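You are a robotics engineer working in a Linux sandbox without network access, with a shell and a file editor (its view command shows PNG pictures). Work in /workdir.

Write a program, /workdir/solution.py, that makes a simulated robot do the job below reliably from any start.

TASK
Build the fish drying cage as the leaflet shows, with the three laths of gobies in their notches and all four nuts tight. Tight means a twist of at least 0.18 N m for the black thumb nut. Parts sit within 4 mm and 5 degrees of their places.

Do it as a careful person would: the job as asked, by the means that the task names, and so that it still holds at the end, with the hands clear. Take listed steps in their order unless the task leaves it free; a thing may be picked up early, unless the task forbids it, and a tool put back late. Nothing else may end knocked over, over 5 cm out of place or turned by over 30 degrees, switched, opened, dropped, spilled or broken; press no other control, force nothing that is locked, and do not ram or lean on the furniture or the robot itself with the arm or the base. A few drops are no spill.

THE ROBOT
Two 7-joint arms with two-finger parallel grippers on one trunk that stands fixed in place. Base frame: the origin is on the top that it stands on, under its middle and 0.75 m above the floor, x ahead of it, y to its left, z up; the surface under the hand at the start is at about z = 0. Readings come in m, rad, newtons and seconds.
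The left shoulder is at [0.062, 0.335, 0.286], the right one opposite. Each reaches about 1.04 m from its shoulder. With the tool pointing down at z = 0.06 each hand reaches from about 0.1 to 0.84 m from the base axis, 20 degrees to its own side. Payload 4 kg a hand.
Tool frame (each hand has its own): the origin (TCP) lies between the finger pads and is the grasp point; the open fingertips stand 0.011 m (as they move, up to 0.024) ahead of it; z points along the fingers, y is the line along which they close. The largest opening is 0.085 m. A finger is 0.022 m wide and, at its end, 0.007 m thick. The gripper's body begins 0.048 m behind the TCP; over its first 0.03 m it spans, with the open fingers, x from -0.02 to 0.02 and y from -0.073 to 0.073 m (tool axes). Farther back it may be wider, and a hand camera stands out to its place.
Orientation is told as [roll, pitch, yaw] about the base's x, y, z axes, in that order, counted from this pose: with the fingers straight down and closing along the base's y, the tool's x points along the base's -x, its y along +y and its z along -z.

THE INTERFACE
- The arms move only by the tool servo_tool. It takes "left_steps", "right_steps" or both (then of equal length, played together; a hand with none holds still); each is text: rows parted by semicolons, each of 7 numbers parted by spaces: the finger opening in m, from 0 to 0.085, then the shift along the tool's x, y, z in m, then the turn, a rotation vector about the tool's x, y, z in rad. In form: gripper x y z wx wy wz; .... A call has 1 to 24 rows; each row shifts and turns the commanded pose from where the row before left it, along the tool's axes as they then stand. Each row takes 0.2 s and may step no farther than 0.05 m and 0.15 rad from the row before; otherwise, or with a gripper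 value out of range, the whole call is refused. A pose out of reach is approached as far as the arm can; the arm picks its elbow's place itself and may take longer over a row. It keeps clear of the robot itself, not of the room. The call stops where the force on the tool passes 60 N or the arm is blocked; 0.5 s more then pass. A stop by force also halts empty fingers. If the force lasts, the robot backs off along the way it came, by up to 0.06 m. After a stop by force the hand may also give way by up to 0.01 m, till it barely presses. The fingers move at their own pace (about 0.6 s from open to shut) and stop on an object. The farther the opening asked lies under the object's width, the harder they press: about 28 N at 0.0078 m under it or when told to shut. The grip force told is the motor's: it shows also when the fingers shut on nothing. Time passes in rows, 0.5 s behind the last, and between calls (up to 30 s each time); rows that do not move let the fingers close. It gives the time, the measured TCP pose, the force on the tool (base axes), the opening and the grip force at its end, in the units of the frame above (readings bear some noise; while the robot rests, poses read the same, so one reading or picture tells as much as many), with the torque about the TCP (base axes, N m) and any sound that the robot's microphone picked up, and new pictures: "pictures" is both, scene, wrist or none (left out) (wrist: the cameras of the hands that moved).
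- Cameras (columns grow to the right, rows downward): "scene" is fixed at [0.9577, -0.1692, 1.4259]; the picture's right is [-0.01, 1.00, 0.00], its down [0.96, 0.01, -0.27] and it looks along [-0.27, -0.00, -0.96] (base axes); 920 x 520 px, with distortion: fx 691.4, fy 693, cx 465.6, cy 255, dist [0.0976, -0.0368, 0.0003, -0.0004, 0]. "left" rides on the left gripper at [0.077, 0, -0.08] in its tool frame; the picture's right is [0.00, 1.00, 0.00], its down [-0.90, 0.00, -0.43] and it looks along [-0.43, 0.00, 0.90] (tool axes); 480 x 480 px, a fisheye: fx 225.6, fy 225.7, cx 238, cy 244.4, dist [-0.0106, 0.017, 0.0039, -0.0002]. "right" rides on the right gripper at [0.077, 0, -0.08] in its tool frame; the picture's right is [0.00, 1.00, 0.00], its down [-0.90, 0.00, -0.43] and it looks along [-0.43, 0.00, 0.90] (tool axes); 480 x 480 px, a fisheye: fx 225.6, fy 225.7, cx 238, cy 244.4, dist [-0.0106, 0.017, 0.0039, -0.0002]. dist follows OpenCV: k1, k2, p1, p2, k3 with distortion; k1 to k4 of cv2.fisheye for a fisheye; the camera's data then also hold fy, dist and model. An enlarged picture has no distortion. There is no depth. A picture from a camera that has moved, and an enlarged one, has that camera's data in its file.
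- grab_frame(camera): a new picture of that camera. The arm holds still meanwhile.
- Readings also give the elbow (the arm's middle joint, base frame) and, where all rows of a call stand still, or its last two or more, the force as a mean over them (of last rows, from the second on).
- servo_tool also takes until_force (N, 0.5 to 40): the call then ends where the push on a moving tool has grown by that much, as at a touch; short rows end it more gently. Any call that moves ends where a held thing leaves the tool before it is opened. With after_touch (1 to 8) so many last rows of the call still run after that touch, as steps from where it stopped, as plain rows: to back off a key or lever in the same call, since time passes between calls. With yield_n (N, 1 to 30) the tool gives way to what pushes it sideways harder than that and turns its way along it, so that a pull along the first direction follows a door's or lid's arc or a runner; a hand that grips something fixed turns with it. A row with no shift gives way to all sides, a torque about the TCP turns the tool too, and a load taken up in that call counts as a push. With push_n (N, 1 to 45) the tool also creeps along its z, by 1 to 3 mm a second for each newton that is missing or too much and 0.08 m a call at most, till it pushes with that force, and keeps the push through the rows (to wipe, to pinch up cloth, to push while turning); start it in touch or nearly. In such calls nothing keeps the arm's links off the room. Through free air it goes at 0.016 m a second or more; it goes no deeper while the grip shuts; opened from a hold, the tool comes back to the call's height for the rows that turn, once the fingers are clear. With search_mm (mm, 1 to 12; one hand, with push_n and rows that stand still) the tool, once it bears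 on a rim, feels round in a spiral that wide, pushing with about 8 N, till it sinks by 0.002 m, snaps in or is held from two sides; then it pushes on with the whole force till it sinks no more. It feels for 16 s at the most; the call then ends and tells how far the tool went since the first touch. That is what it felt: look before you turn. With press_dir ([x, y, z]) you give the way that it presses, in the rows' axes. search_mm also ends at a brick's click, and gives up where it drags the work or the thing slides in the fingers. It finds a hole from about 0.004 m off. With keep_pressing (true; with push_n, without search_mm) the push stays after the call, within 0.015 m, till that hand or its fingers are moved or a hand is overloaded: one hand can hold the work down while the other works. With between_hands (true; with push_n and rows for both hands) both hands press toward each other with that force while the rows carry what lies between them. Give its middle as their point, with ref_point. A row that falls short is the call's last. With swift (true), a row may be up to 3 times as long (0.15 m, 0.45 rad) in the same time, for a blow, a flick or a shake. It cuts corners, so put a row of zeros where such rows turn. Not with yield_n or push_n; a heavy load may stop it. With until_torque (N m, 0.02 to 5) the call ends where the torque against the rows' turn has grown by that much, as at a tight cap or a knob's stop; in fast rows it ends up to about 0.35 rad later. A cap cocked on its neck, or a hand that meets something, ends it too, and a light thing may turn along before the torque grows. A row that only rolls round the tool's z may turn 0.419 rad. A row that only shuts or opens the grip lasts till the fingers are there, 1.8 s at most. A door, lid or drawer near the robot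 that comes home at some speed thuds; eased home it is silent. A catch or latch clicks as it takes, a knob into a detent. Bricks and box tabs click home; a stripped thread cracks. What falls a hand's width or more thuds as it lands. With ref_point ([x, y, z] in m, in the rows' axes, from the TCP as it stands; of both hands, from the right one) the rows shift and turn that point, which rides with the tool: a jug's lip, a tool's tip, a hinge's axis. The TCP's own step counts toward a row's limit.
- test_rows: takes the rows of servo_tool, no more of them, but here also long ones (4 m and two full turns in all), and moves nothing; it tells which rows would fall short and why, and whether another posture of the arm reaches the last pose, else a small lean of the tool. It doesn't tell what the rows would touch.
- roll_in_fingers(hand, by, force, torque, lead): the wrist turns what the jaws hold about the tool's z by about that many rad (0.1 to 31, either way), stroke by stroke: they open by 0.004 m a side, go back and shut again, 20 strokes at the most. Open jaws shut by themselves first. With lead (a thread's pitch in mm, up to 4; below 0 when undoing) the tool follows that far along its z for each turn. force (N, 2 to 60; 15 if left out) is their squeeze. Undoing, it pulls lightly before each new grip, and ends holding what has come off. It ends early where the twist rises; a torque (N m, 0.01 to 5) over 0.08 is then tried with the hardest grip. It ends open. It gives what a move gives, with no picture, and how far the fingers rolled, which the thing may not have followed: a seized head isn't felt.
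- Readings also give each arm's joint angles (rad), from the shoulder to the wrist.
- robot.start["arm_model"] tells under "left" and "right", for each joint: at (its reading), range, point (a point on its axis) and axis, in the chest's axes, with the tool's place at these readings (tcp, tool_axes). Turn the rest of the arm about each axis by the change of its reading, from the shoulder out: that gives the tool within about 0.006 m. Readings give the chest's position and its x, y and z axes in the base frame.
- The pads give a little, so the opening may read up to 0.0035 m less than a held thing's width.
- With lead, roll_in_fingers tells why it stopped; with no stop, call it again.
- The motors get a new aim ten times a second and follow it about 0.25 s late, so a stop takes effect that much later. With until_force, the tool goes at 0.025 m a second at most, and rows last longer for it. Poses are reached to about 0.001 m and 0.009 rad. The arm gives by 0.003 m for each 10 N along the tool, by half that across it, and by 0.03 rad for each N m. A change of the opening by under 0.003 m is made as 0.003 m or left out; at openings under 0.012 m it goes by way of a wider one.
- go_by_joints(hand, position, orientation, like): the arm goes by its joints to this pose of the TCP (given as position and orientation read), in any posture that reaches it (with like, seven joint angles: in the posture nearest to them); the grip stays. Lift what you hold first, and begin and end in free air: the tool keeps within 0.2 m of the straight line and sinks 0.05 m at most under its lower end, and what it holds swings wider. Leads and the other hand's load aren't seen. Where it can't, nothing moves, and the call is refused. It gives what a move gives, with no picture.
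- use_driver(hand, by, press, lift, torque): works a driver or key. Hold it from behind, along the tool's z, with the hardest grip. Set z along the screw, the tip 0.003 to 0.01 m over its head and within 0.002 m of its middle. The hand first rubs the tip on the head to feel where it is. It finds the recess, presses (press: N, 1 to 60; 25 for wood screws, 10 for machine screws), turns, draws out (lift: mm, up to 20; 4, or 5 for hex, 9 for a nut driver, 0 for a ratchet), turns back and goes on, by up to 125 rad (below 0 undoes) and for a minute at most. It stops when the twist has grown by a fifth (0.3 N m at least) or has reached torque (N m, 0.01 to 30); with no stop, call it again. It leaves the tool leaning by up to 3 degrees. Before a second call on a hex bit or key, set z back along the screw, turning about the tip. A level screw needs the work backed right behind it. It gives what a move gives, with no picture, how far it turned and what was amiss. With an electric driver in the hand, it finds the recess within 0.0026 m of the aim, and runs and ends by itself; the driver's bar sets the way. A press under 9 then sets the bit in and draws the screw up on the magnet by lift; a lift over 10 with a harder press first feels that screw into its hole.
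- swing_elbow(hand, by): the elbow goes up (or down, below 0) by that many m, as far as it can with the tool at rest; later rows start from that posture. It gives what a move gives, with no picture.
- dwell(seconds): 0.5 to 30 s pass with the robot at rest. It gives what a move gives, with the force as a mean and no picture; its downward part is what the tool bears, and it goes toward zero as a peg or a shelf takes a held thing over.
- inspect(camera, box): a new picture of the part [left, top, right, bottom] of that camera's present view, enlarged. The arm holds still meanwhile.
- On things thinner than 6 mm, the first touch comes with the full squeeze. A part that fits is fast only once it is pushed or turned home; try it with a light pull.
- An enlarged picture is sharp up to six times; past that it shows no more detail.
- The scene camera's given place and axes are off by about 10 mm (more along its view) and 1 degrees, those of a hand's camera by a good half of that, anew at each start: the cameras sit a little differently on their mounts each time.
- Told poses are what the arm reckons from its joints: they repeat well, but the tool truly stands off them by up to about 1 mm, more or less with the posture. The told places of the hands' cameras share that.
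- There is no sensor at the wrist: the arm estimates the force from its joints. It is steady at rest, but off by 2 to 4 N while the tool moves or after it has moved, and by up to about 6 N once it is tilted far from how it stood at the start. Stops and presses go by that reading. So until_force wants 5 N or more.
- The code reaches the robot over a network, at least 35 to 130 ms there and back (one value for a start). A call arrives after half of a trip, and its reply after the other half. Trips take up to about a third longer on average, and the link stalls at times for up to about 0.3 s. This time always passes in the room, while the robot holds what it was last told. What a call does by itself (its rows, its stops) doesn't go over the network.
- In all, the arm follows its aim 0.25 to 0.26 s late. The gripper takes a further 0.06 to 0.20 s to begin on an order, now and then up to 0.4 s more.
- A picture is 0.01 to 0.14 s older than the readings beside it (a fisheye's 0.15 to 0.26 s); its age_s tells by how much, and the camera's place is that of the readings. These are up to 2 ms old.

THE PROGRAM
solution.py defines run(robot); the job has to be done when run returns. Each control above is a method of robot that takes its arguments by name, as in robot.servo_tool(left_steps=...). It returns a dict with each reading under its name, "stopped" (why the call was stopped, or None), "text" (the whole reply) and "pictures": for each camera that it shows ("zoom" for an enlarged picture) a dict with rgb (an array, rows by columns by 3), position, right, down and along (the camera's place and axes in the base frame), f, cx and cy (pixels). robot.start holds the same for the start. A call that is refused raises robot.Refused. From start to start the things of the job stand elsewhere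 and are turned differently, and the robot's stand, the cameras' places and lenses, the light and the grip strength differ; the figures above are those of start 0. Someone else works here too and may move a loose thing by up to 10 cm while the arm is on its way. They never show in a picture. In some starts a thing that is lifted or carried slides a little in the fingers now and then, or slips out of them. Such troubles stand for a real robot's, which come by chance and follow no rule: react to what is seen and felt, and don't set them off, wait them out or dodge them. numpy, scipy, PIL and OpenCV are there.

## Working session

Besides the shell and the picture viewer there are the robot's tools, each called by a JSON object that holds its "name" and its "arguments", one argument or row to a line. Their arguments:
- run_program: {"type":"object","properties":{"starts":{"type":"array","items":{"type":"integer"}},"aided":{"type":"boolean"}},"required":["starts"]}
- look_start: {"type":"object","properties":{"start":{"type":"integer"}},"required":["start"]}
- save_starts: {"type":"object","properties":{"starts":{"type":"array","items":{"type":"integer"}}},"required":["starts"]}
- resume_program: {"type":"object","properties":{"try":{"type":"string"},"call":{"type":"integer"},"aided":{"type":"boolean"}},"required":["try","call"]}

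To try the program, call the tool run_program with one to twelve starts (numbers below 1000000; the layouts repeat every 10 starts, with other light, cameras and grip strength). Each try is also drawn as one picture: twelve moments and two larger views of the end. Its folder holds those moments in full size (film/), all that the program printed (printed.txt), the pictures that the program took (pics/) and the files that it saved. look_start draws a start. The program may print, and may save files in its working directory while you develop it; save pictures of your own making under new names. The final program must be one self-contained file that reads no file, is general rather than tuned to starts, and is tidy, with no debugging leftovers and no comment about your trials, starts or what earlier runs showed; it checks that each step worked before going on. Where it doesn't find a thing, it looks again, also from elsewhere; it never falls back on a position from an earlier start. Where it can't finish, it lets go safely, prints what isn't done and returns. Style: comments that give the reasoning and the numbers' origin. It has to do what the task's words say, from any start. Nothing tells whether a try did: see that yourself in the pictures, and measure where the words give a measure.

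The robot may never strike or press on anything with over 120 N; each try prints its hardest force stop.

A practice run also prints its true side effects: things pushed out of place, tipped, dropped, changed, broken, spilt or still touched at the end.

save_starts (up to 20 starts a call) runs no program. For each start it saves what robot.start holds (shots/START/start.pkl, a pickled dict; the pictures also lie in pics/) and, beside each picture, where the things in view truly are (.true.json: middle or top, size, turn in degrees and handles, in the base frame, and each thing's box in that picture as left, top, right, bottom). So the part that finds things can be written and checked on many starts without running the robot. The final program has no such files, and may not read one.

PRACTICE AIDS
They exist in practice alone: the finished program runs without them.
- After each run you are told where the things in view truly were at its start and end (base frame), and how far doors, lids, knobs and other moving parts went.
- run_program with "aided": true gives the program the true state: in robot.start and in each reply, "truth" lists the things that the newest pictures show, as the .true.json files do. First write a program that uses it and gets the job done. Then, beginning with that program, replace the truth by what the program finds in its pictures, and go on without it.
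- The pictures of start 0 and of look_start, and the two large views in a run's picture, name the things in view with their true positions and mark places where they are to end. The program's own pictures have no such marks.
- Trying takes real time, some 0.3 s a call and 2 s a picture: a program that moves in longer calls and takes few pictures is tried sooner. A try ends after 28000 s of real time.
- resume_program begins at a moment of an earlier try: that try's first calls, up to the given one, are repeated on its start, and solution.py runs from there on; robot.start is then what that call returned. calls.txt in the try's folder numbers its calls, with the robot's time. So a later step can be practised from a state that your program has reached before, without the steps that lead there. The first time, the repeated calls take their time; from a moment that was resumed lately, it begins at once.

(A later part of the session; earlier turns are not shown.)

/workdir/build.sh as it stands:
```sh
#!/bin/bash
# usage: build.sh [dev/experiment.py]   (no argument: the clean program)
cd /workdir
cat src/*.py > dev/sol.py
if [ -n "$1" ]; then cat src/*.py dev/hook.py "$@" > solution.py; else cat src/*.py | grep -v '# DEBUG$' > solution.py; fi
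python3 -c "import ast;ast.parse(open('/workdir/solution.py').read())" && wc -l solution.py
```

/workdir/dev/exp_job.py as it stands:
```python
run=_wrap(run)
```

```bash
cd /workdir; cat src/70_plan.py src/75_hands.py
```

```text
# ---------------------------------------------------------------- where parts go, and how they are held

class Seat:
    """A part's place in the cage, in the base's frame. entry is how far above it the fit begins (m)."""

    def __init__(self, kind, x, y, z, yaw, entry):
        self.kind, self.entry = kind, entry * MM
        self.nominal = shift(x * MM, y * MM, z * MM) @ turn(z=yaw)
        self.plan = None  # how it was filled

    def variants(self):
        """The turns that look the same once the part is in."""
        count = {"post": 1, "nut": 8}.get(self.kind, 2)
        return [turn(z=2 * PI * k / count) for k in range(count)]


def leaflet():
    """The leaflet's steps 2 to 7 (step 1 is the base itself), each with its seats."""
    (a, b), top = CORNERS[0], POST_HEIGHT + ROOF_THICKNESS
    # A post's grooves face its two neighbours; a lath's lower bar meets the panels first.
    return [[Seat("post", x, y, 0, PI + k * PI / 2, ROD_TIP) for k, (x, y) in enumerate(CORNERS)],
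            [Seat("short panel", x, 0, 0, PI / 2, POST_HEIGHT) for x in (a, -a)],
            [Seat("long panel", 0, y, 0, 0, POST_HEIGHT) for y in (b, -b)],
            [Seat("lath", x, 0, PANEL_HEIGHT - NOTCH_DEPTH, PI / 2, NOTCH_DEPTH + 7) for x in NOTCHES],
            [Seat("roof", 0, 0, POST_HEIGHT, 0, ROD_TIP - POST_HEIGHT)],
            [Seat("nut", x, y, top, 0, ROD_TIP - top) for x, y in CORNERS]]


class Grasp:
    """A tool pose in a part's frame, from the fingertips' pose and the width between them (mm)."""

    def __init__(self, tips, width, cost=0.0, slack=18):
        self.pose, self.cost = tips @ shift(z=-fingertip(width * MM)), cost
        self.width, self.opening = width * MM, (width + slack) * MM

    def fits(self, opening):
        """The pads give by up to 3.5 mm (task sheet)."""
        return self.width - 4 * MM < opening < self.width + 1.5 * MM


# How wide each part is in the fingers and at what height of it the fingertips end (mm): over the whole top
# bar of a panel, short of a lath's fish, clear of the roof's board, over the whole head of a nut.
TOP_HOLDS = {"post": (24, POST_HEIGHT - 32), "short panel": (6, PANEL_HEIGHT - 21), "long panel": (6, PANEL_HEIGHT - 27),
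             "lath": (8, -5), "roof": (15.6, ROOF_THICKNESS + 3), "nut": (28, 3.5)}


@functools.cache
def top_grasps(kind):
    """The grasps from above with which a part can be put in. Leaning about the closing axis adds reach."""
    width, height = TOP_HOLDS[kind]
    count = {"post": 4, "nut": 8}.get(kind, 2)
    # A leaning pad's lower corner dips by about 7 mm times the lean.
    return [Grasp(shift(z=(height + 7 * abs(lean)) * MM) @ turn(z=2 * PI * k / count) @ DOWN @ turn(y=lean), width, 10 * abs(lean))
            for lean in ((0,) if kind in ("nut", "post") else (0, 0.2, -0.2, 0.35, -0.35)) for k in range(count)]


def pinches(kind):
    """Where else a part can be held: a spot, the way the fingers close, its width, and how far the tips pass it (mm)."""
    x, y, z = np.eye(3)
    if kind == "post":
        return [((0, 0, h), axis, 24, past) for h in (20, 45, 67, 90, 115) for axis in (x, y) for past in (9, 3)]
    if kind == "nut":
        return [((0, 0, 10), (np.cos(a), np.sin(a), 0), 28, past) for a in PI * np.arange(4) / 4 for past in (5, 2)] + [((0, 0, 8), z, 16, 7)]
    if kind == "roof":
        return [((0, 0, 21), y, 15.6, 9)] + [((a, b, 4), z, 8, 14) for a, b in ((108, 0), (-108, 0), (0, 73), (0, -73))]
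    if kind == "lath":
        return [((a, 0, 1), y, 8, 6) for a in (-55, -28, 0, 28, 55)] + [((a, 0, 0.5), z, 15, 3) for a in (-61, 61)]
    a, top = SHAPES[kind].corners[:, 0].max() / MM - 8, PANEL_HEIGHT - 8 - NOTCH_DEPTH * (kind == "long panel")
    bars = [((way * a, 0, h), x) for way in (1, -1) for h in (40, 66, 93)] + [((b, 0, 8), z) for b in (-28, 0, 28)]
    bars += [((b, 0, top), z) for b in (-28, 0, 28) if kind == "short panel"]
    # A panel that lies flat can only be taken across a bar, with one fingertip just over the gauze.
    return [(spot, y, 6, 11) for spot, _ in bars] + [(spot, across, 16, -0.7) for spot, across in bars]


@functools.cache
def all_grasps(kind):
    """The grasps from above, and those from all sides in which the gripper's body stays clear of the part."""
    part, grasps = Body(kind, np.eye(4)), list(top_grasps(kind))
    for spot, closing, width, past in pinches(kind):
        hand = gripper_shape((width + 1) * MM, with_camera=True)
        lever = np.linalg.norm(np.array(spot) * MM - part.shape.middle)
        for y in (np.array(closing, float), -np.array(closing, float)):
            first = np.array([0, 0, 1.0]) if abs(y[2]) < 0.5 else np.array([1.0, 0, 0])
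            for angle in PI * np.arange(16) / 8:
                z = turn(*(angle * y))[:3, :3] @ first
                # A long lever, a shallow bite and a pad that stands on its corner all make for a weaker hold.
                cost = 0.3 + 8 * lever + 0.5 * (past < 5) + 0.3 * abs(np.sin(2 * angle))
                grasp = Grasp(frame((spot + past * z) * MM, np.c_[np.cross(y, z), y, z]), width, cost)
                if not overlap(Body("hand", grasp.pose, shape=hand), part, -0.4 * MM):
                    grasps.append(grasp)
    return grasps


class Plan:
    """Which hand puts which part into which seat, and how."""

    def __init__(self, hand, part, grasp, seat, variant):
        self.hand, self.part, self.grasp, self.seat, self.variant = hand, part, grasp, seat, variant
        # Once it is in: whether it was seen to sit, is tight (a nut), and has passed its last check, after how many tries.
        self.seen, self.tight, self.final, self.tries = False, False, False, 0


class Hold(Body):
    """A part in a hand. Its own pose is how far the part lies off the grasp that was meant."""

    def __init__(self, hand, part, grasp):
        # The pads centre and square the part; along them it stays as it stood.
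        x, _, z, _, pivot, _ = untwist(inverse(hand.pose) @ part.place() @ grasp.pose)
        super().__init__("hold", shift(x, 0, z) @ turn(y=pivot), hand)
        self.part, self.grasp, self.home = part, grasp, None  # home: the tool's pose when it was picked up
        part.parent, part.pose = self, inverse(grasp.pose)

    def tool_for(self, pose):
        """The tool's pose that puts the part at a pose."""
        return pose @ inverse(self.pose @ self.part.pose)


def strain(hand, tool):
    """A cost for long reach, for a wound-up wrist and for leaning far."""
    reach = np.linalg.norm(tool[:2, 3] - hand.shoulder[:2])
    return 20 * max(reach - 0.55, 0) + 0.2 * wrap(heading(tool) - hand.bearing(tool)) ** 2 + 4 * max(0.9 + tool[2, 2], 0)


def clear(grasp, tools, obstacles):
    """Whether the open gripper keeps 1 mm from the obstacles in all of these poses."""
    bulk = gripper_shape(grasp.opening, with_camera=True)
    return not any(overlap(Body("hand", tool, shape=bulk), other, 1 * MM) for tool in tools for other in obstacles)


MEETING = np.array([0.5, 0, 0.45])  # where the hands pass a part on: midway between them, over all else
APART = 0.14  # how far to its own side each hand waits before and after
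HAND_OVER = 3  # its cost: it is a risk of its own, as large as that of a very long reach


def meeting(giver, held, taker, wanted):
    """A pose of the part in mid-air at which two hands can hold it with these grasps, or None."""
    left, right = (held.pose, wanted.pose)[::giver.side]
    if left[:3, 2] @ right[:3, 2] > 0.4:  # the forearms have to lie well apart
        return None
    for first, second in ((held, wanted), (wanted, held)):
        closed = Body("hand", second.pose, shape=gripper_shape(second.width, with_camera=True))
        if not clear(first, [first.pose, first.pose @ shift(z=-0.03)], [closed]):
            return None
    # The hands mirror each other, pointing as far down as their grasps allow, or else more forward.
    across, together = unit(right[:3, 2] - left[:3, 2]), left[:3, 2] + right[:3, 2]
    opposed = np.linalg.norm(together) < 0.1
    up = -unit(np.cross(across, np.cross(left[:3, 0] if opposed else together, across)))
    for pitch in PI * np.arange(8) / 4 if opposed else (0, 0.5, 1.0):
        axes = turn(y=-pitch)[:3, :3] @ np.array([np.cross(across, up), across, up])
        pose = frame(MEETING - axes @ (left[:3, 3] + right[:3, 3]) / 2, axes)
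        if all(hand.posture_for(shift(y=hand.side * aside) @ pose @ grasp.pose) is not None
               for aside in (0, APART) for hand, grasp in ((giver, held), (taker, wanted))):
            return pose
    return None


class Planner:
    """Chooses hands and grasps. A leg is a hand with its grasp; a part may need several legs to its seat."""

    def __init__(self, bench):
        self.bench, self.hands = bench, bench.rig.hands
        self.failed = []  # tool poses at which taking a part went wrong

    def pick_cost(self, hand, part, grasp):
        tool = part.place() @ grasp.pose
        again = sum(np.abs(tool - other).max() < 0.1 and np.linalg.norm((tool - other)[:3, 3]) < 0.01 for other in self.failed)
        return grasp.cost + strain(hand, tool) + 0.2 * np.linalg.norm(hand.aim[:2, 3] - tool[:2, 3]) + 2 * again

    def can_pick(self, hand, part, grasp):
        tool = part.place() @ grasp.pose
        over = tool @ shift(z=-0.05)
        way = [tool, tool @ shift(z=-0.025), over] + [raised(over, h) for h in (0.04, 0.08, 0.12)]
        return (tool[2, 2] < -0.45 and clear(grasp, way, self.bench.obstacles(part))
                and all(hand.posture_for(T) is not None for T in (tool, raised(tool, 0.04))))

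    def seated(self, plan):
        return self.bench.base.pose @ plan.seat.nominal @ plan.variant

    def put_cost(self, plan):
        return strain(plan.hand, self.seated(plan) @ plan.grasp.pose)

    def can_put(self, plan):
        tool = self.seated(plan) @ plan.grasp.pose
        high = raised(tool, self.bench.clearance(plan.part) - self.seated(plan)[2, 3])
        others = [other for other in self.bench.parts if other is not plan.part]
        return clear(plan.grasp, [tool], others) and all(plan.hand.posture_for(T) is not None for T in (high, tool))

    def endings(self, part, seats):
        return [Plan(hand, part, grasp, seat, variant) for hand in self.hands for grasp in top_grasps(part.kind)
                for seat in seats for variant in seat.variants()]

    def direct(self, parts, seats):
        """The most comfortable way to bring one of the parts straight to one of the seats, or None."""
        options, least = [], np.full((len(parts), len(seats)), np.inf)
        for i, part in enumerate(parts):
            for plan in self.endings(part, seats):
                pair, cost = (i, seats.index(plan.seat)), self.pick_cost(plan.hand, part, plan.grasp) + self.put_cost(plan)
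                options.append((pair, cost, plan))
                least[pair] = min(least[pair], cost)
        # Parts and seats are paired as a whole, lest the last part be left with a seat that no hand can bring it to.
        pairs = set(zip(*linear_sum_assignment(least)))
        can_pick = functools.cache(self.can_pick)
        for _, _, plan in sorted(options, key=lambda option: (option[0] not in pairs, option[1])):
            if can_pick(plan.hand, plan.part, plan.grasp) and self.can_put(plan):
                return plan
        return None

    def route(self, part, seats, first_legs):
        """The cheapest chain of hand-overs from one of the first legs (cost, hand, grasp): its cost, legs and plan."""
        tops, endings, queue, done, order = top_grasps(part.kind), {}, [], set(), itertools.count()
        for plan in sorted(self.endings(part, seats), key=self.put_cost):
            endings.setdefault((plan.hand, plan.grasp), []).append(plan)

        def offer(cost, legs, plan=None):
            """A leg without a grasp from above needs at least one more hand-over."""
            heapq.heappush(queue, (cost + HAND_OVER * (legs[-1][1] not in tops), next(order), cost, legs, plan))

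        for cost, hand, grasp in first_legs:
            offer(cost, [(hand, grasp)])
        # A best-first search; reach and clearance take time, so they are tested only when a leg's turn comes.
        while queue:
            _, _, cost, legs, plan = heapq.heappop(queue)
            if plan:
                return cost, legs, plan
            leg = hand, grasp = legs[-1]
            if leg in done or not (meeting(*legs[-2], *leg) is not None if legs[1:] else hand.load or self.can_pick(hand, part, grasp)):
                continue
            done.add(leg)
            for plan in itertools.islice(filter(self.can_put, endings.get(leg, [])[:8]), 1):
                offer(cost + self.put_cost(plan), legs, plan)
            if len(legs) < 4:
                for wanted in all_grasps(part.kind) if len(done) < 100 else tops:
                    offer(cost + HAND_OVER + wanted.cost, legs + [(self.bench.rig.other(hand), wanted)])
        return np.inf, [], None

    def route_from_rest(self, part, seats):
        """The best legs and plan for a part that lies anyhow. One whose two ends are alike may go in either way up."""
        routes = []
        for pose in [part.pose] + ([part.pose @ FLIPS[part.kind]] if part.kind in FLIPS and not standing(part) else []):
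            part.pose = pose
            first_legs = [(self.pick_cost(hand, part, grasp), hand, grasp) for hand in self.hands for grasp in all_grasps(part.kind)]
            routes.append((*self.route(part, seats, first_legs), pose))
        _, legs, plan, part.pose = min(routes, key=lambda route: route[0])
        return legs, plan

    def choose(self, parts, seats):
        """The legs and the plan for the next part: one in a hand first, then a stray one, which may lie in the way."""
        for hand in self.hands:
            if hand.load:
                return self.route(hand.load.part, seats, [(0, hand, hand.load.grasp)])[1:]
        for part in sorted(parts, key=lambda part: not part.strayed):
            plan = None if part.strayed else self.direct(parts, seats)
            legs, plan = ([(plan.hand, plan.grasp)], plan) if plan else self.route_from_rest(part, seats)
            if plan:
                return legs, plan
        return [], None


# ---------------------------------------------------------------- taking parts, passing them on, letting go

# The spots of a part that are worth an enlarged picture (mm, in its own frame).
MARKS = {"post": [(0, 0, 0), (0, 0, POST_HEIGHT)], "nut": [(0, 0, NUT_HEIGHT)], "lath": [(64, 0, 8), (-64, 0, 8)],
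         "short panel": [(x, 0, z) for x in (50, -50) for z in (0, PANEL_HEIGHT)],
         "long panel": [(x, 0, PANEL_HEIGHT) for x in (80, -80)], "roof": [(x, y, ROOF_THICKNESS) for x, y in CORNERS]}
TURN_STEP = np.radians(0.5)


class Handling:
    def __init__(self, robot):
        self.rig = Rig(robot)
        self.bench = Bench(self.rig)
        self.planner = Planner(self.bench)

    def observe(self, hand, part):
        """The hand camera's picture, and enlargements of the part's marks on the camera's side."""
        views = [self.rig.look(hand)]
        for mark in apply(part.place(), np.array(MARKS[part.kind]) * MM):
            if apply(inverse(hand.pose), mark)[0] > -0.03:
                views.append(self.rig.zoom(hand, mark, 24 * MM))
        return [view for view in views if view]

    def measure_hold(self, hand, views):
        """A part can slide along the pads and pivot between them."""
        hold = hand.load
        return refit(views, hold.part, hold, (3, 0, 10, 0, 80, 0), (0.3, 0.2, 0.2, 3, 2, 2), self.bench.bodies(), 0.05)

    def align(self, hand, body, goal, within=0.58):
        """Nudges the hand till a body that rides on it is at the goal, to within so many of the arm's steps."""
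        for nudge in range(4):
            view = self.rig.look(hand)
            T = body.place()
            # The arm takes up poses in steps of 1 mm and half a degree, so only whole steps are asked for.
            spin = untwist(goal @ inverse(T))[3:] / TURN_STEP
            spin = TURN_STEP * np.round(spin) * (np.abs(spin) > within)
            way = (goal[:3, 3] - T[:3, 3] - np.cross(spin, T[:3, 3] - hand.pose[:3, 3])) / MM
            way = MM * np.round(way) * (np.abs(way) > (within, within, 1.2))
            note("   miss", untwist(inverse(goal) @ T) * 1e3)  # DEBUG
            if np.linalg.norm(way) > 0.02:
                raise Trouble(f"the {hand.name} hand does not get where it is sent")
            if nudge == 3 or not (spin.any() or way.any()):
                return view
            self.rig.move(hand, frame(hand.aim[:3, 3] + way, turn(*spin)[:3, :3] @ hand.aim[:3, :3]), rest=2)

    def close_on(self, hand, part, grasp, goal):
        """Brings the open fingers round a part, along their own length, and shuts them. Returns what went wrong."""
        rig, opening, before = self.rig, hand.grip, goal @ shift(z=-0.035)
        rig.move(hand, before)
        if rig.move(hand, goal, stride=0.006, rest=2, until_force=10):
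            problem = f"the fingers met something on the way to the {part.kind}"
        elif not still_there([self.align(hand, hand, goal, within=1.3)], part, self.bench.bodies()):
            problem = f"the {part.kind} has been moved"
        else:
            rig.set_grip(hand, 0)
            note("   opening", round(hand.opening * 1e3, 1), hand.squeeze, hand.force)  # DEBUG
            if grasp.fits(hand.opening):
                return None
            problem = f"the fingers did not close on the {part.kind}"
            rig.set_grip(hand, opening)
        rig.move(hand, before, stride=0.02)
        return problem

    def take(self, hand, part, grasp):
        """Books a part to the hand that has closed on it, and measures how it lies there."""
        hand.load = Hold(hand, part, grasp)
        views = self.observe(hand, part)
        before = hand.load.pose  # DEBUG
        fit(views, [part], {hand.load: (1, 0.4, 0.1, 3, 1, 4)}, self.bench.bodies(), (0.7, 0.5, 0.3))
        note(self.rig.count(), "   held share %.2f" % agreement(views, part, self.bench.bodies())[0], untwist(before) * 1e3, "->", untwist(hand.load.pose) * 1e3)  # DEBUG
        SHOW(self, views, [part], "held")  # DEBUG

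    def pick(self, hand, part, grasp):
        rig, bench = self.rig, self.bench
        rig.park(rig.other(hand))
        hand.grip = grasp.opening
        # With the fingers leaning far, the camera hangs lower than they do.
        goal = part.pose @ grasp.pose
        rig.travel(hand, goal @ shift(z=-0.05), EMPTY_CLEARANCE + 0.1 * (1 + goal[2, 2]))
        views = self.observe(hand, part)
        before = part.pose  # DEBUG
        seen = any(lay_on(views, part, bench.bodies(), slide) > SURE - 0.1 * part.strayed for slide in (2.5, 5))
        note(rig.count(), "pick", part.kind, hand.name, "share %.2f" % agreement(views, part, bench.bodies())[0], "moved", untwist(inverse(before) @ part.pose) * 1e3, part.pose[:3, 3] * 1e3)  # DEBUG
        SHOW(self, views, [part], "pick")  # DEBUG
        # A leaning panel is taken half upright, which leaves it free on both sides in its stand.
        tilt = untwist(turn(z=-heading(part.pose)) @ part.pose)[3] if "panel" in part.kind and standing(part) else 0
        goal = part.pose @ turn(x=-tilt / 2) @ grasp.pose
        hand.grip = min(WIDE, hand.grip + 2 * abs(apply(inverse(goal), (part.pose @ grasp.pose)[:3, 3])[1]))
        problem = self.close_on(hand, part, grasp, goal) if seen else f"the {part.kind} is not where it was"
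        if problem:
            self.planner.failed.append(goal)
            part.lose()
            raise Trouble(problem)
        self.take(hand, part, grasp)
        hand.load.home = hand.aim
        # No part weighs over 4 N; a harder pull means that it is caught on something.
        up = part.place()[:3, 2] if standing(part) else np.array([0, 0, 1])
        if rig.move(hand, shift(*0.035 * up) @ hand.aim, stride=0.005, until_force=15):
            self.planner.failed.append(goal)
            self.set_down(hand)
            raise Trouble(f"the {part.kind} is caught on something")

    def let_go(self, hand):
        hold, hand.load = hand.load, None
        hold.part.attach(None)
        self.rig.set_grip(hand, hold.grasp.opening)

    def set_down(self, hand):
        """Puts a part back where the hand took it, or else on the nearest free spot."""
        rig, hold, part = self.rig, hand.load, hand.load.part
        target = self.bench.free_spot(hand, part) if hold.home is None else hold.home
        if np.linalg.norm(hand.aim[:2, 3] - target[:2, 3]) > 0.02 or hand.aim[2, 3] > target[2, 3] + 0.05:
            rig.travel(hand, raised(target, 0.05), LOOKOUT + 0.05)
        rig.move(hand, raised(target, -3 * MM), stride=0.005, until_force=8)
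        self.let_go(hand)
        part.lose()
        rig.move(hand, hand.aim @ shift(z=-0.04), stride=0.02)

    def hand_over(self, giver, taker, grasp):
        """Passes a part to the other hand in mid-air, which is how a fallen part is turned upright."""
        rig, hold, part = self.rig, giver.load, giver.load.part
        pose = meeting(giver, hold.grasp, taker, grasp)
        goal, taker.grip = pose @ grasp.pose, grasp.opening
        rig.park(taker)
        rig.travel(giver, self.waiting(giver, giver.aim), MEETING[2] - 0.05, rest=0)
        try:
            rig.take_posture(giver, shift(y=giver.side * APART) @ pose @ hold.grasp.pose)
            rig.take_posture(taker, shift(y=taker.side * APART) @ goal)
            rig.move(taker, goal @ shift(z=-0.1), rest=2)
            rig.move(giver, pose @ hold.grasp.pose, stride=0.03, rest=2)
            views = self.observe(taker, part)
            share = refit(views + self.observe(giver, part), part, hold, (6, 0, 10, 0, 200, 0), (1, 0.5, 1, 10, 20, 10), self.bench.bodies(), 0.03)
            note(rig.count(), "meeting share %.2f" % share, untwist(hold.pose) * 1e3)  # DEBUG
            SHOW(self, views, [part], "meet")  # DEBUG
            # The two arms reckon a little differently, so the last word is the taker's.
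            rig.move(taker, part.place() @ grasp.pose @ shift(z=-0.045), rest=2)
            views += self.observe(taker, part)
            share = refit(views, part, hold, (3, 3, 3, 0, 0, 0), (2, 2, 2, 15, 15, 15), self.bench.bodies(), 0.03)
            note(rig.count(), "   taker share %.2f" % share, untwist(hold.pose) * 1e3)  # DEBUG
            SHOW(self, views[::-1], [part], "take")  # DEBUG
            problem = self.close_on(taker, part, grasp, part.place() @ grasp.pose) if share > 0.45 else f"the {part.kind} has turned in the fingers"
            if problem:
                raise Trouble(problem)
            giver.load = None
            self.take(taker, part, grasp)
            rig.set_grip(giver, hold.grasp.opening)
        finally:
            self.separate()

    def waiting(self, hand, tool):
        """A pose high up on the hand's own side, with the tool turned as given; a part needs room to swing."""
        return hand.within_reach(frame(MEETING + (0, hand.side * (0.28 if hand.load else 0.5), 0), tool[:3, :3]))

    def separate(self):
        """The empty hand draws back first; then both go to their own sides and turn their fingers down."""
        hands = sorted(self.rig.hands, key=lambda hand: bool(hand.load))
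        for hand in hands:
            back = hand.aim @ shift(z=0 if hand.load else -0.06)
            self.rig.move(hand, back, frame((back[0, 3], hand.side * max(hand.side * back[1, 3], APART), back[2, 3]), back[:3, :3]), stride=0.03)
        for hand in hands:
            self.rig.take_posture(hand, self.waiting(hand, looking_down(0, 0, 0, PI)))
```

```bash
cd /workdir; cat src/80_job.py dev/hook.py dev/lab.py dev/t11.py dev/drops.py
```

```text
# ---------------------------------------------------------------- the job

# Where a part is tried, in turn, if it does not go in (mm). The fits catch from about 1 mm off, so the
# aim is tried twice and then on two rings round it.
SEARCH = [(0, 0)] * 2 + [(r * np.cos(a), r * np.sin(a)) for r, count in ((1.2, 5), (2.3, 9))
                         for a in 4 * PI * np.arange(count) / count]
TIGHT = 0.3  # N m; the task asks for 0.18, and the wrist's twist is only an estimate
# How far a seated part may be measured off (mm and mrad). The task allows 4 mm and 87 mrad; a part that
# rests on a rim is at least 4.5 mm high or 60 mrad aslant.
LEEWAY = np.array([3.5, 3.5, 3.8, 35, 35, 150]) * MM
SQUARE = np.radians(2.5)  # a post that is turned by more is put straight; that is half of what the task allows
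PATIENCE = 6  # setbacks in a row before giving up


class Job(Handling):
    def __init__(self, robot):
        super().__init__(robot)
        self.steps = leaflet()

    def seats(self, kind=None):
        return [seat for step in self.steps for seat in step if kind in (None, seat.kind)]

    def cage(self):
        return [self.bench.base] + [seat.plan.part for seat in self.seats() if seat.plan]

    # ---- fitting

    def seat_pose(self, plan):
        """Where the part has to go, as the two posts or panels that take it really stand within their play."""
        seat, nominal = plan.seat, self.bench.base.pose @ plan.seat.nominal
        if seat.kind in ("post", "roof", "nut"):
            return nominal @ plan.variant
        mouths = []
        for support in sorted(self.seats("long panel" if seat.kind == "lath" else "post"),
                              key=lambda other: np.linalg.norm(other.nominal[:2, 3] - seat.nominal[:2, 3]))[:2]:
            along = apply(inverse(seat.nominal), support.nominal[:3, 3])[0]
            # A groove's middle is 9 mm from its post's axis.
            along -= 0 if seat.kind == "lath" else np.sign(along) * 9 * MM
            found = inverse(nominal) @ support.plan.part.place() @ inverse(support.nominal @ support.plan.variant) @ seat.nominal
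            mouths.append((along, *(apply(found, (along, 0, seat.entry))[:2] - (along, 0))))
        (a, xa, ya), (b, xb, yb) = mouths
        return nominal @ shift((xa + xb) / 2, (ya + yb) / 2) @ turn(z=(ya - yb) / (a - b)) @ plan.variant

    def measure_base(self, views, lift=0.0):
        """The base is loose, and each arm reckons its place a little differently."""
        before = self.bench.base.pose
        if self.bench.locate_cage(views, self.cage(), 3, lift) < 0.5:
            self.bench.base.pose = before
            raise Trouble("the base is not where it was")

    def height_left(self, plan):
        return plan.part.place()[2, 3] - self.seat_pose(plan)[2, 3]

    def lower(self, plan, height, **options):
        """Straight down till the part is this high over its seat. Returns whether it touched something first."""
        return self.rig.move(plan.hand, raised(plan.hand.aim, height - self.height_left(plan)), **options)

    def insert(self, plan):
        """Goes down into the seat. Returns whether the part got there, or as near as a slide in the fingers explains."""
        entry = plan.seat.entry
        # 6 N is the gentlest stop that the arm's force estimate allows. A nut meets its thread 6 mm down the rod.
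        touched = self.lower(plan, entry - 8 * MM, stride=0.002, rest=2, until_force=6)
        note(self.rig.count(), "   peck", touched, untwist(inverse(raised(self.seat_pose(plan), entry)) @ plan.part.place()) * 1e3, plan.hand.force)  # DEBUG
        if plan.part.kind == "nut":
            self.measure_hold(plan.hand, self.observe(plan.hand, plan.part))
            return self.height_left(plan) < entry - 3.5 * MM
        # The arm strays by a millimetre on a long way down, which would twist the posts; so it goes in stages.
        for height in np.arange(entry - 40 * MM, 15 * MM, -40 * MM):
            touched = touched or self.lower(plan, height, rest=2, until_force=10)
            if not touched:
                self.align(plan.hand, plan.part, raised(self.seat_pose(plan), self.height_left(plan)), within=0.9)
        touched = touched or self.lower(plan, -2.5 * MM, stride=0.003, until_force=6)
        note("   home", touched, untwist(inverse(self.seat_pose(plan)) @ plan.part.place()) * 1e3, plan.hand.force)  # DEBUG
        return self.height_left(plan) < 8 * MM

    def level(self, plan, over):
        """A panel that caught at one end has pivoted, unseen from edge on; set on both posts' tops, it turns back."""
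        aside = frame(over[:3, 3] + 7 * MM * over[:3, 1], over[:3, :3])
        self.rig.move(plan.hand, aside)
        self.lower(plan, plan.seat.entry - 3 * MM, stride=0.002, until_force=12)
        note("   levelled at", self.height_left(plan) * 1e3)  # DEBUG
        self.rig.move(plan.hand, aside, over, rest=2)

    def put(self, plan):
        rig, hand, part, seat = self.rig, plan.hand, plan.part, plan.seat
        rig.park(rig.other(hand))
        # The first look is from high enough to see the seat past the part; the second from just over it.
        target = hand.load.tool_for(self.seat_pose(plan))
        rig.travel(hand, hand.within_reach(raised(target, seat.entry + 45 * MM)), target[2, 3] - self.seat_pose(plan)[2, 3] + self.bench.clearance(part))
        views = self.observe(hand, part)
        SHOW(self, views, self.bench.parts, "far")  # DEBUG
        share = self.measure_hold(hand, views)
        note(rig.count(), "far share %.2f" % share, untwist(hand.load.pose) * 1e3, hand.force)  # DEBUG
        self.measure_base(views)
        gap = seat.entry + 9 * MM
        rig.move(hand, hand.load.tool_for(raised(self.seat_pose(plan), gap)), stride=0.01, rest=2, until_force=10)
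        views += self.observe(hand, part)
        SHOW(self, views[-1:], self.bench.parts, "hover")  # DEBUG
        self.measure_base(views)
        for x, y in SEARCH:
            self.align(hand, part, shift(x * MM, y * MM, gap) @ self.seat_pose(plan))
            over = hand.aim
            if self.insert(plan):
                break
            rig.move(hand, over, stride=0.02, rest=2)
            if "panel" in part.kind:
                self.level(plan, over)
            self.measure_hold(hand, self.observe(hand, part))
        else:
            raise Trouble(f"the {part.kind} does not go in")
        hand.load, seat.plan = None, plan
        part.parent, part.pose = self.bench.base, inverse(self.bench.base.pose) @ self.seat_pose(plan)
        if part.kind == "nut":
            self.screw(plan)
        rig.set_grip(hand, plan.grasp.opening)
        rig.move(hand, raised(hand.aim, 0.05), stride=0.03)

    def screw(self, plan):
        """The M6 rods' pitch is 1 mm, and a nut has some 6 turns to go; one call makes two to three."""
        for _ in range(5):
            reply = self.rig.call("roll_in_fingers", hand=plan.hand.name, by=31, torque=TIGHT, lead=1.0)
            note("   roll", plan.hand.pose[:3, 3] * 1e3, plan.hand.force)  # DEBUG
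            plan.hand.aim = plan.hand.pose
            if reply["stopped"]:
                break
        plan.tight = "torque asked for" in (reply["stopped"] or "")

    # ---- checking

    def inspect(self, seat):
        """Measures a part in the cage from two places and returns how far it is off (in the seat's axes).

        A part that does not sit is booked as loose again, so that it will be taken and put in anew.
        """
        rig, bench, plan = self.rig, self.bench, seat.plan
        hand, part, seated = plan.hand, plan.part, seat.nominal @ plan.variant
        rig.park(rig.other(hand))
        over = bench.base.pose @ seated @ plan.grasp.pose
        over[2, 3] = max(over[2, 3] + 0.06, EMPTY_CLEARANCE)
        # From the second place the camera looks down on the part's middle and past one of its faces.
        back = min((frame(np.r_[apply(over, (-0.08, y, 0))[:2], over[2, 3]], over[:3, :3]) for y in (0.04, -0.04)),
                   key=lambda T: np.linalg.norm(T[:2, 3] - hand.shoulder[:2]))
        views = []
        for station in (over, back):
            rig.travel(hand, hand.within_reach(station))
            views += self.observe(hand, part)
        self.measure_base(views, lift=0.3)
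        spans = {"post": (2.5, 2.5, 8, 0, 0, 120), "nut": (1.5, 1.5, 14, 0, 0, 0), "roof": (1.5, 1.5, 9, 80, 60, 0),
                 "lath": (2.5, 2.5, 9, 0, 80, 30)}.get(part.kind, (1.5, 1.5, 9, 0, 0, 0))
        freedom = np.array({"post": (1, 1, 0.7, 3, 3, 50), "nut": (1, 1, 3, 1, 1, 0)}.get(part.kind, (1.5, 1.5, 1, 8, 8, 15)))
        share = refit(views, part, part, spans, freedom, bench.bodies(), 0.04)
        off = untwist(inverse(seated) @ part.pose)
        note(rig.count(), "   placed", part.kind, "share %.2f" % share, off * 1e3)  # DEBUG
        SHOW(self, views, bench.parts, "placed")  # DEBUG
        if share < SURE - 0.1:
            seat.plan = None
            part.lose()
            raise Trouble(f"the {part.kind} is not in its place")
        if (np.abs(off) < LEEWAY).all():
            # Its height is now known better than it is seen, and will tell the base's in later pictures.
            part.pose = seated @ twist(off * (1, 1, 0, 1, 1, 1))
            fit(views, [part], {part: freedom * (1, 1, 0, 1, 1, 1)}, bench.bodies(), (0.7, 0.5, 0.3))
        elif part.kind == "nut":
            plan.tight = False  # it has caught the thread and must not be pulled
        else:
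            seat.plan, part.strayed = None, True
            part.attach(None)
            raise Trouble(f"the {part.kind} does not sit")
        plan.seen = True
        return off

    def regrip(self, plan, grasp):
        """Shuts the fingers on a part in the cage."""
        hand, part = plan.hand, plan.part
        hand.grip = grasp.opening
        self.rig.travel(hand, raised(part.place() @ grasp.pose, 0.05))
        self.measure_base(self.observe(hand, part))
        problem = self.close_on(hand, part, grasp, part.place() @ grasp.pose)
        if problem:
            raise Trouble(problem)

    def release(self, hand, grasp):
        self.rig.set_grip(hand, grasp.opening)
        self.rig.move(hand, raised(hand.aim, 0.05), stride=0.03)

    def square(self, seat):
        """A panel that brushes a groove's wall turns the post; it is taken by two corners and turned back."""
        plan, hand, post = seat.plan, seat.plan.hand, seat.plan.part
        yaw = self.inspect(seat)[5]
        plan.tries += 1
        plan.final = abs(yaw) < SQUARE or plan.tries > 3 and abs(yaw) < 2 * SQUARE
        if plan.final:
            return
        # The corners beside the grooves are 33.6 mm apart; 5 mm outward, the pads clear the panels.
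        grasps = [Grasp(shift(-3.5 * MM, -3.5 * MM, (POST_HEIGHT - 12) * MM) @ turn(z=a) @ DOWN, 33.6) for a in (PI / 4, -3 * PI / 4)]
        grasp = min(grasps, key=lambda grasp: strain(hand, post.place() @ grasp.pose))
        self.regrip(plan, grasp)
        axis = shift(*post.place()[:3, 3])
        self.rig.move(hand, axis @ turn(z=-yaw) @ inverse(axis) @ hand.aim, rest=2)
        post.pose = post.pose @ turn(z=-yaw)
        self.release(hand, grasp)

    def tighten(self, seat):
        """Once all four nuts are on, each is tried again: the later ones may have drawn the roof down."""
        plan = seat.plan
        plan.tries += 1
        self.rig.park(self.rig.other(plan.hand))
        self.regrip(plan, plan.grasp)
        self.screw(plan)
        self.release(plan.hand, plan.grasp)
        self.inspect(seat)
        plan.final = plan.tight
        if not plan.tight:
            raise Trouble("a nut does not come tight")

    # ---- the order of work

    def fill(self, seats):
        """Brings a part to one of these seats."""
        kind = seats[0].kind
        loose = [part for part in self.bench.of_kind(kind) if part not in self.cage()]
        legs, plan = self.planner.choose(loose, seats)
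        if plan is None:
            for part in loose:
                if part.parent is None:
                    part.lose()
            raise Trouble(f"no hand can bring a {kind} to its place" if loose else f"a {kind} is not to be seen")
        note("plan", [(hand.name, untwist(grasp.pose) * (1e3, 1e3, 1e3, 57.3, 57.3, 57.3), grasp.width * 1e3) for hand, grasp in legs] if legs[1:] else "")  # DEBUG
        if not legs[0][0].load:
            self.pick(legs[0][0], plan.part, legs[0][1])
        for (giver, _), (taker, grasp) in zip(legs, legs[1:]):
            self.hand_over(giver, taker, grasp)
        self.put(plan)

    def next_task(self):
        """What is to be done next, as a method and its arguments; None when the cage is finished."""
        if not self.bench.base:
            return (self.bench.survey,)
        for seat in self.seats():
            if seat.plan and not seat.plan.seen:
                return self.inspect, seat
        for seats in self.steps:
            empty = [seat for seat in seats if not seat.plan]
            if empty and seats[0].kind == "roof":  # the last moment at which the posts can be got at
                for seat in self.seats("post"):
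                    if not seat.plan.final:
                        return self.square, seat
            if empty:
                return self.fill, empty
        unsure = [seat for seat in self.seats("nut") if not seat.plan.final]
        return (self.tighten, min(unsure, key=lambda seat: seat.plan.tries)) if unsure else None

    def rise(self):
        for hand in self.rig.hands:
            self.rig.move(hand, hand.within_reach(raised(hand.aim, max(LOOKOUT + 0.07 * bool(hand.load) - hand.aim[2, 3], 0))))

    def recover(self, setbacks):
        """After a setback nothing is taken for granted: lost parts are sought, and the cage is checked."""
        self.rise()
        for hand in self.rig.hands:
            if hand.load and setbacks % 3 == 0:  # a new grasp may do better
                self.set_down(hand)
        if not self.bench.base:
            return
        for part in self.bench.kit:
            if part.lost:
                self.bench.search(part)
        views = self.bench.find_cage(self.cage())
        for seat in self.seats("lath"):  # they lie loose in their notches
            if seat.plan and not still_there(views, seat.plan.part, self.bench.bodies()):
                seat.plan.part.lose()
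                seat.plan = None

    def build(self):
        setbacks = 0
        for _ in range(120):  # 16 parts and their checks make about 45 tasks
            try:
                if setbacks:
                    self.recover(setbacks)
                task = self.next_task()
                if task is None:
                    return
                SNAP(self, task)  # DEBUG
                task[0](*task[1:])
                setbacks = 0
            except Trouble as trouble:
                print("Setback:", trouble)
                note("SETBACK", self.rig.count(), trouble)  # DEBUG
                setbacks += 1
                if setbacks > PATIENCE:
                    return

    def finish(self):
        """Lets go of whatever is still held, clears the hands and tells what is left undone."""
        try:
            self.rise()
            for hand in self.rig.hands:
                if hand.load:
                    self.set_down(hand)
                self.rig.park(hand)
        except Trouble as trouble:
            print("Setback:", trouble)
        undone = [f"a {seat.kind} is missing" for seat in self.seats() if not (seat.plan and seat.plan.seen)]
        undone += ["a nut is not known to be tight" for seat in self.seats("nut") if seat.plan and not seat.plan.final]
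        print("Not done: " + "; ".join(undone) if undone else "The cage is built and all four nuts are tight.")


def run(robot):
    job = Job(robot)
    job.build()
    job.finish()
def SHOW(*a): pass  # DEBUG
def SNAP(*a): pass  # DEBUG


# ======================= development hook (not part of the final program)
import pickle as _pickle, time as _time, traceback as _tb
class _Logged:
    def __init__(s, robot):
        s._r = robot; s.start = robot.start; s.Refused = robot.Refused; s.log = [("start", {}, s._strip(robot.start))]; s.t0=_time.time(); s.spent={}; s.first=s.log[0][2]; s.offset=0; s.t=0
    def _strip(s, r):
        r = dict(r)
        if r.get("pictures"):
            r["pictures"] = {c: dict(p, rgb=cv2.imencode(".png", np.asarray(p["rgb"]))[1]) for c, p in r["pictures"].items()}
        return r
    def __getattr__(s, name):
        f = getattr(s._r, name)
        def g(**k):
            t=_time.time()
            try: r = f(**k)
            except s.Refused as e:
                s.log.append((name, k, {"refused": str(e)})); print("REFUSED", name, e); raise
            s.spent[name]=s.spent.get(name,0)+_time.time()-t
            s.log.append((name, k, s._strip(r))); s.t=r.get('t',s.t)
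            if r.get("stopped") or name in ("roll_in_fingers",) or "search_mm" in k or "sound" in r["text"].lower():
                note("   call", len(s.log)-1, name, "STOP", str(r.get("stopped")).replace("the force on the tool changed by as much as was asked; the commanded pose now lies on the row's line, as far along as the tool got","touch"), "|", " / ".join(l for l in r["text"].split("\n") if not l.startswith(("left_","right_","chest","left joints","right joints","stopped in")))[:400])
            return r
        return g
def _wrap(fn):
    def run(robot):
        L = _Logged(robot)
        try: fn(L)
        except Exception: note(_tb.format_exc()); print(_tb.format_exc().strip().split('\n')[-1][:200])
        finally:
            import os; note("cwd", os.getcwd())
            _pickle.dump(L.log, open("log.pkl", "wb")); open("notes.txt", "w").write("\n".join(NOTES)+"\n")
            print("real s", round(_time.time()-L.t0), "cpu", round(_time.process_time()), {k:round(v) for k,v in L.spent.items()}, "calls", len(L.log))
    return run
def _draw(view, bodies, blockers, up=1.25):
    im = cv2.resize(view.rgb.astype(np.uint8), None, fx=up, fy=up, interpolation=cv2.INTER_CUBIC)
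    for c in contours([view], bodies, blockers):
        off, st = c.nearest_edges(0.3e-3); ok = (np.abs(off) < np.maximum(1, 0.5e-3 * c.scale)) & (st > FAINT)
        for u, cr, o in zip(c.pixels, c.crease, ok):
            cv2.circle(im, tuple(int(a) for a in np.round(((u + .5) * up - .5) * 16)), 13, ((0, 255, 0) if not cr else (0, 200, 255)) if o else (255, 0, 0), -1, cv2.LINE_AA, 4)
    return im
def SHOW(job, views, bodies, label):
    im = np.hstack([_draw(v, bodies, job.bench.bodies()) for v in views[:6]])
    cv2.imwrite("v%04d_%s.jpg" % (int(job.rig.count()[1:]), label), im[..., ::-1], [cv2.IMWRITE_JPEG_QUALITY, 88])
def SNAP(job, task=None):
    if not job.bench.base: return
    parts = job.bench.kit; L = job.rig.robot; H = job.rig.hands
    def pl(p): return (H.index(p.hand), parts.index(p.part), top_grasps(p.part.kind).index(p.grasp), p.variant, (p.seen, p.tight, p.final, p.tries))
    st = dict(start=L.first, bench={k: v for k, v in job.bench.__dict__.items() if isinstance(v, (float, np.ndarray))}, hands=[(h.camera.pose, h.aim, h.grip) for h in H],
              parts=[(p.kind, p.place(), p.lost, p.strayed) for p in parts], holders=[(h.pose, h.shape.boxes) for h in job.bench.holders],
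              loads=[h.load and (parts.index(h.load.part), all_grasps(h.load.part.kind).index(h.load.grasp), h.load.pose, h.load.home) for h in H],
              seats=[[pl(s.plan) if s.plan else None for s in step] for step in job.steps])
    n = len(L.log) - 1 + L.offset
    _pickle.dump(st, open("state%04d.pkl" % n, "wb")); note("== state", n, "t", job.rig.robot.t, task[0].__name__ if task else "")
def _load(job, st):
    H = job.rig.hands
    for h, (c, a, g) in zip(H, st["hands"]): h.camera.pose, h.aim, h.grip = c, a, g
    b = job.bench; b.__dict__.update(st["bench"]); b.kit = [Part(v[0], v[1]) for v in st["parts"]]; b.holders = []
    for p, v in zip(b.kit, st["parts"]):
        if v[2:]: p.lost, p.strayed = v[2:]
    b.base = b.of_kind("base")[0]
    for T, boxes in st["holders"]:
        sh = Shape(); sh.boxes = list(boxes / MM); b.holders.append(Body("holder", T, shape=sh.finish()))
    for h, v in zip(H, st.get("loads", ())):
        if v:
            p = b.kit[v[0]]; h.load = Hold(h, p, all_grasps(p.kind)[v[1]]); h.load.pose, h.load.home = v[2:]
    for step, S in zip(job.steps, st["seats"]):
        for s, v in zip(step, S):
            if v:
                p = b.kit[v[1]]
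                if isinstance(v[2], dict): g = min(top_grasps(p.kind), key=lambda g: np.abs(g.pose - v[2]["pose"]).sum()); flags = (True, False, False, 0)
                else: g, flags = top_grasps(p.kind)[v[2]], v[4]
                s.plan = q = Plan(H[v[0]], p, g, s, v[3]); p.attach(b.base); q.seen, q.tight, q.final, q.tries = flags
def _start():
    import os, re
    return int(re.search(r"start(\d+)", os.getcwd()).group(1))
def _drop(job, hand, poses, row):
    """Follows the poses and lets go in mid-move at the given row, as a slip would."""
    rig, hold = job.rig, hand.load
    row = min(row, len(poses) - 1); poses = (poses + poses[-1:] * 2)[:row + 2]
    text = hand.steps(poses[:row]); hand.grip = hold.grasp.opening + 0.01; text += "; " + hand.steps(poses[row:])
    r = rig.call("servo_tool", **{hand.name + "_steps": text})
    if r["stopped"]: hand.aim = hand.pose
    hand.load = None; hold.part.lose(); rig.call("dwell", seconds=1.5)
    note("DROP", rig.count(), hold.part.kind, "row", row, "at", hold.part.pose[:3, 3] * 1e3)
def _resume(robot, run, n):
    st = _pickle.load(open("/workdir/runs/%s/state%04d.pkl" % (run, n), "rb"))
    robot.first = st["start"]; robot.offset = n
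    robot.start = dict(st["start"], pictures={c: dict(p, rgb=cv2.imdecode(p["rgb"], 1)) for c, p in st["start"]["pictures"].items()})
    job = Job(robot); job.rig.call("dwell", seconds=0.5); _load(job, st)
    return job
"""dev: load the current sources, a state and the views of a run"""
import sys; sys.path.insert(0,'/workdir/dev')
from replay import *
import importlib.util, os
def module(path="/workdir/solution.py"):
    spec=importlib.util.spec_from_file_location("S",path); S=importlib.util.module_from_spec(spec); spec.loader.exec_module(S)
    S.SHOW=lambda *a:None; S.SNAP=lambda *a:None
    return S
def job_at(S,run,n,first=None,last=None):
    """the job as of state n, and the views of calls first..last"""
    rp=Replay(run); job=S.Job(rp); S._load(job,pickle.load(open(f'/workdir/runs/{run}/state{n:04d}.pkl','rb')))
    V={}; rig=job.rig
    if first:
        rp.i=first-3
        for name,k,r in rp.log[first-2:last+1]:
            if "refused" in r: rp.i+=1; continue
            r=rig.call(name,**k)
            if name in("grab_frame","inspect") and k["camera"]!="scene" and rp.i>=first:
                V[rp.i]=rig.view(rig.hands[k["camera"]=="right"],list(r["pictures"].values())[0])
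    return job,V
from drops import *
import time
from cases import NAME
S=module(); np.set_printoptions(precision=0,suppress=True,linewidth=200)
D=drops(sys.argv[3] if sys.argv[3:] else '016'); kinds=sys.argv[1].split(','); ims=[]
sel=[j for j,d in enumerate(D) if d['kind'] in kinds or str(j) in kinds]
for j in sel:
    d=D[j]; job,V=job_at(S,d['run'],d['state'],d['state']+3,d['last']); V=list(V.values()); log=job.rig.robot.log; b=job.bench
    lost=min([p for p in b.kit if p.lost and p.kind==d['kind']],key=lambda p:np.linalg.norm(p.pose[:3,3]-d['at']))
    centre=S.apply(lost.pose,lost.shape.middle); t0=time.time(); S.NOTES.clear()
    T=[]
    for i in range(d['state'],d['last']+1): T=log[i][2].get('truth') or T
    T={}
    for i in range(d['state'],d['last']+1):
        for x in log[i][2].get('truth') or []:
            if NAME[d['kind']] in x['name']: T[tuple(x['centre'])]=x
    b.steadied(V)
    share,pose=S.find_stray(V,centre,d['kind'],b.bodies())
    new=[x for x in T.values() if all(np.linalg.norm(S.apply(p.place(),p.shape.middle)-x['centre'])>0.004 for p in b.of_kind(d['kind']))]
    if pose is None: print(j,d['kind'],'none',[(x['centre'],x['tilt']) for x in new]); continue
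    body=S.Body(d['kind'],pose); mid=S.apply(pose,body.shape.middle)
    x=min(new,key=lambda x:np.linalg.norm(mid-x['centre'])) if new else None
    print(j,d['run'][-2:],d['kind'],'%.2f'%share,'tilt %.0f'%np.degrees(np.arccos(np.clip(pose[2,2],-1,1))),x and (x['tilt'],np.array(x['centre'])*1e3,(mid-x['centre'])*1e3),'%.0fs'%(time.time()-t0),*[' '.join(n.split()) for n in S.NOTES if len(sys.argv)>2 and sys.argv[2]=='v'],flush=True)
    v=max(V,key=lambda v:v.focal[0]*v.inside(v.project(S.apply(pose,body.shape.corners))).all()); im=draw(S,v,[body],b.bodies()+[body],2)
    c=np.clip(v.project(mid)[0]*2,190,960-190).astype(int); im=im[c[1]-190:c[1]+190,c[0]-190:c[0]+190].copy(); cv2.putText(im,f"{j} {share:.2f}",(4,16),0,.6,(255,0,255),2); ims.append(im)
sheet(ims,'/tmp/f_%s.png'%kinds[0].replace(' ',''),5)
from lab import *
import re
def drops(prefix='016'):
    out=[]
    for run in sorted(os.listdir('/workdir/runs')):
        if not run.startswith(prefix): continue
        L=open(f'/workdir/runs/{run}/notes.txt').read().split('\n')
        for i,l in enumerate(L):
            if l.startswith('DROP'):
                try:
                    st=[m for m in L[i:i+4] if m.startswith('== state')][0]; lk=[m for m in L[i:i+5] if m.startswith('LOOKED')][0]
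                except IndexError: continue
                kind=re.match(r'DROP #\d+ (.*) row',l).group(1)
                at=np.array([float(x) for x in re.findall(r'-?[\d.]+',l.split(' at ')[1])])*1e-3
                out.append(dict(run=run,kind=kind,state=int(st.split()[2]),last=int(lk.split('#')[1]),at=at))
    return out
if __name__=="__main__":
    D=drops(); print(len(D))
    for kind in ("post","short panel","long panel","lath","nut","roof"):
        ims=[]
        for j,d in enumerate(D):
            if d['kind']!=kind: continue
            log=load_log(d['run']); z=[unpack(r)['pictures']['zoom']['rgb'] for n,k,r in log[d['state']:d['last']+1] if n=='inspect']
            im=cv2.resize(z[0][...,:3],(380,380),interpolation=cv2.INTER_AREA); cv2.putText(im,f"{j} {d['run'][-2:]} {kind} {z[0].shape[0]}",(4,16),0,.5,(255,0,255),1); ims.append(im)
        print(kind,len(ims))
        sheet(ims[:24],f"/tmp/d_{kind.replace(' ','')}.png",6 if len(ims)>12 else 4)
```

```bash
cd /workdir; ./build.sh dev/exp_job.py; (python3 dev/t11.py "lath" v > /tmp/lath.txt 2>&1 &) ; python3 dev/t11.py "nut,roof" v > /tmp/nut.txt 2>&1; sleep 20; cut -c1-330 /tmp/lath.txt /tmp/nut.txt
```

```text
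2159 solution.py
6 41 lath 0.90 tilt 0 (0, array([583., 310.,  70.]), array([-1.,  1., -0.])) 9s cands [84. 84. 83. 83. 83. 83. 83. 83.] fits [90. 90. 90. 90. 90. 90.] fits [90. 55. 67.]
13 42 lath 0.95 tilt 27 (29, array([526., 155.,  55.]), array([-1., -1., -1.])) 10s cands [81. 81. 81. 80. 80. 79. 78. 78.] fits [94. 95. 95. 77. 72. 72.] fits [95. 69. 73. 61.]
16 43 lath 0.90 tilt 3 (3, array([583., 103.,  74.]), array([-0.,  1., -1.])) 10s cands [84. 83. 83. 82. 82. 82. 82. 82.] fits [90. 90. 90. 90. 90. 67.] fits [90. 57. 68.]
21 44 lath 0.78 tilt 17 (81, array([497., 169.,  38.]), array([-203., -129.,  -65.])) 9s cands [70. 70. 70. 70. 69. 69. 69. 69.] fits [74. 67. 72. 71. 72. 67.] fits [73. 53. 78. 65.]
29 45 lath 0.81 tilt 56 (22, array([607.,  50.,  77.]), array([-237., -278.,  -47.])) 8s cands [70. 69. 69. 69. 69. 69. 69. 69.] fits [71. 79. 80. 71. 78. 67.] fits [81. 61. 78. 50.]
40 49 lath 0.91 tilt 3 (3, array([585., 106.,  74.]), array([-0.,  0., -2.])) 8s cands [84. 84. 84. 84. 83. 83. 83. 82.] fits [91. 91. 91. 91. 91. 91.] fits [91. 54. 66.]
47 lath none [([0.727, -0.148, 0.019], 94), ([0.585, 0.11, 0.07], 0)]
50 51 lath 0.91 tilt 74 (74, array([561., 133.,  65.]), array([2., 1., 0.])) 8s cands [68. 66. 65. 65. 65. 65. 64. 64.] fits [91. 90. 60. 60. 56. 50.] fits [91. 41. 62. 46.]
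5 41 nut 0.64 tilt 73 (0, array([545., -36.,  36.]), array([-215.,  268.,   -2.])) 8s cands [62. 62. 61. 60. 59. 57. 57. 57.] fits [55. 54. 64. 42. 41. 54.] fits [59. 64.]
22 44 nut 0.94 tilt 3 (0, array([ 670., -289.,   16.]), array([-1.,  1., -1.])) 8s cands [68. 59. 59. 57. 57. 54. 51. 50.] fits [66. 66. 66.] fits [66. 94.]
30 45 nut 0.87 tilt 5 (180, array([ 654., -239.,   16.]), array([-0.,  1., -5.])) 6s cands [70. 70. 69. 69. 55. 54. 54. 51.] fits [82. 87. 79. 85.] fits [87. 83.]
41 49 nut 0.93 tilt 0 (0, array([ 666., -280.,   16.]), array([ 0., -0., -1.])) 7s cands [77. 60. 59. 59. 56. 54. 53. 53.] fits [94. 66. 66. 66.] fits [93. 67.]
42 49 roof 0.90 tilt 123 (57, array([ 471., -122.,  148.]), array([  1.,  21., -14.])) 11s cands [55. 55. 54. 54. 54. 54. 53. 53.] fits [81. 90. 81.] fits [90. 81.]
53 51 nut 0.55 tilt 104 (0, array([537., -53.,  36.]), array([-123., -243.,   -8.])) 8s cands [57. 53. 53. 52. 49. 49. 49. 49.] fits [57. 36. 51. 49. 53. 56.] fits [55. 52.]
54 51 roof 1.00 tilt 180 (0, array([459., 309.,  25.]), array([ -0.,   1., -25.])) 10s cands [88. 88. 88. 88. 88. 88. 88. 88.] fits [96.] fits [ 96. 100.]
```

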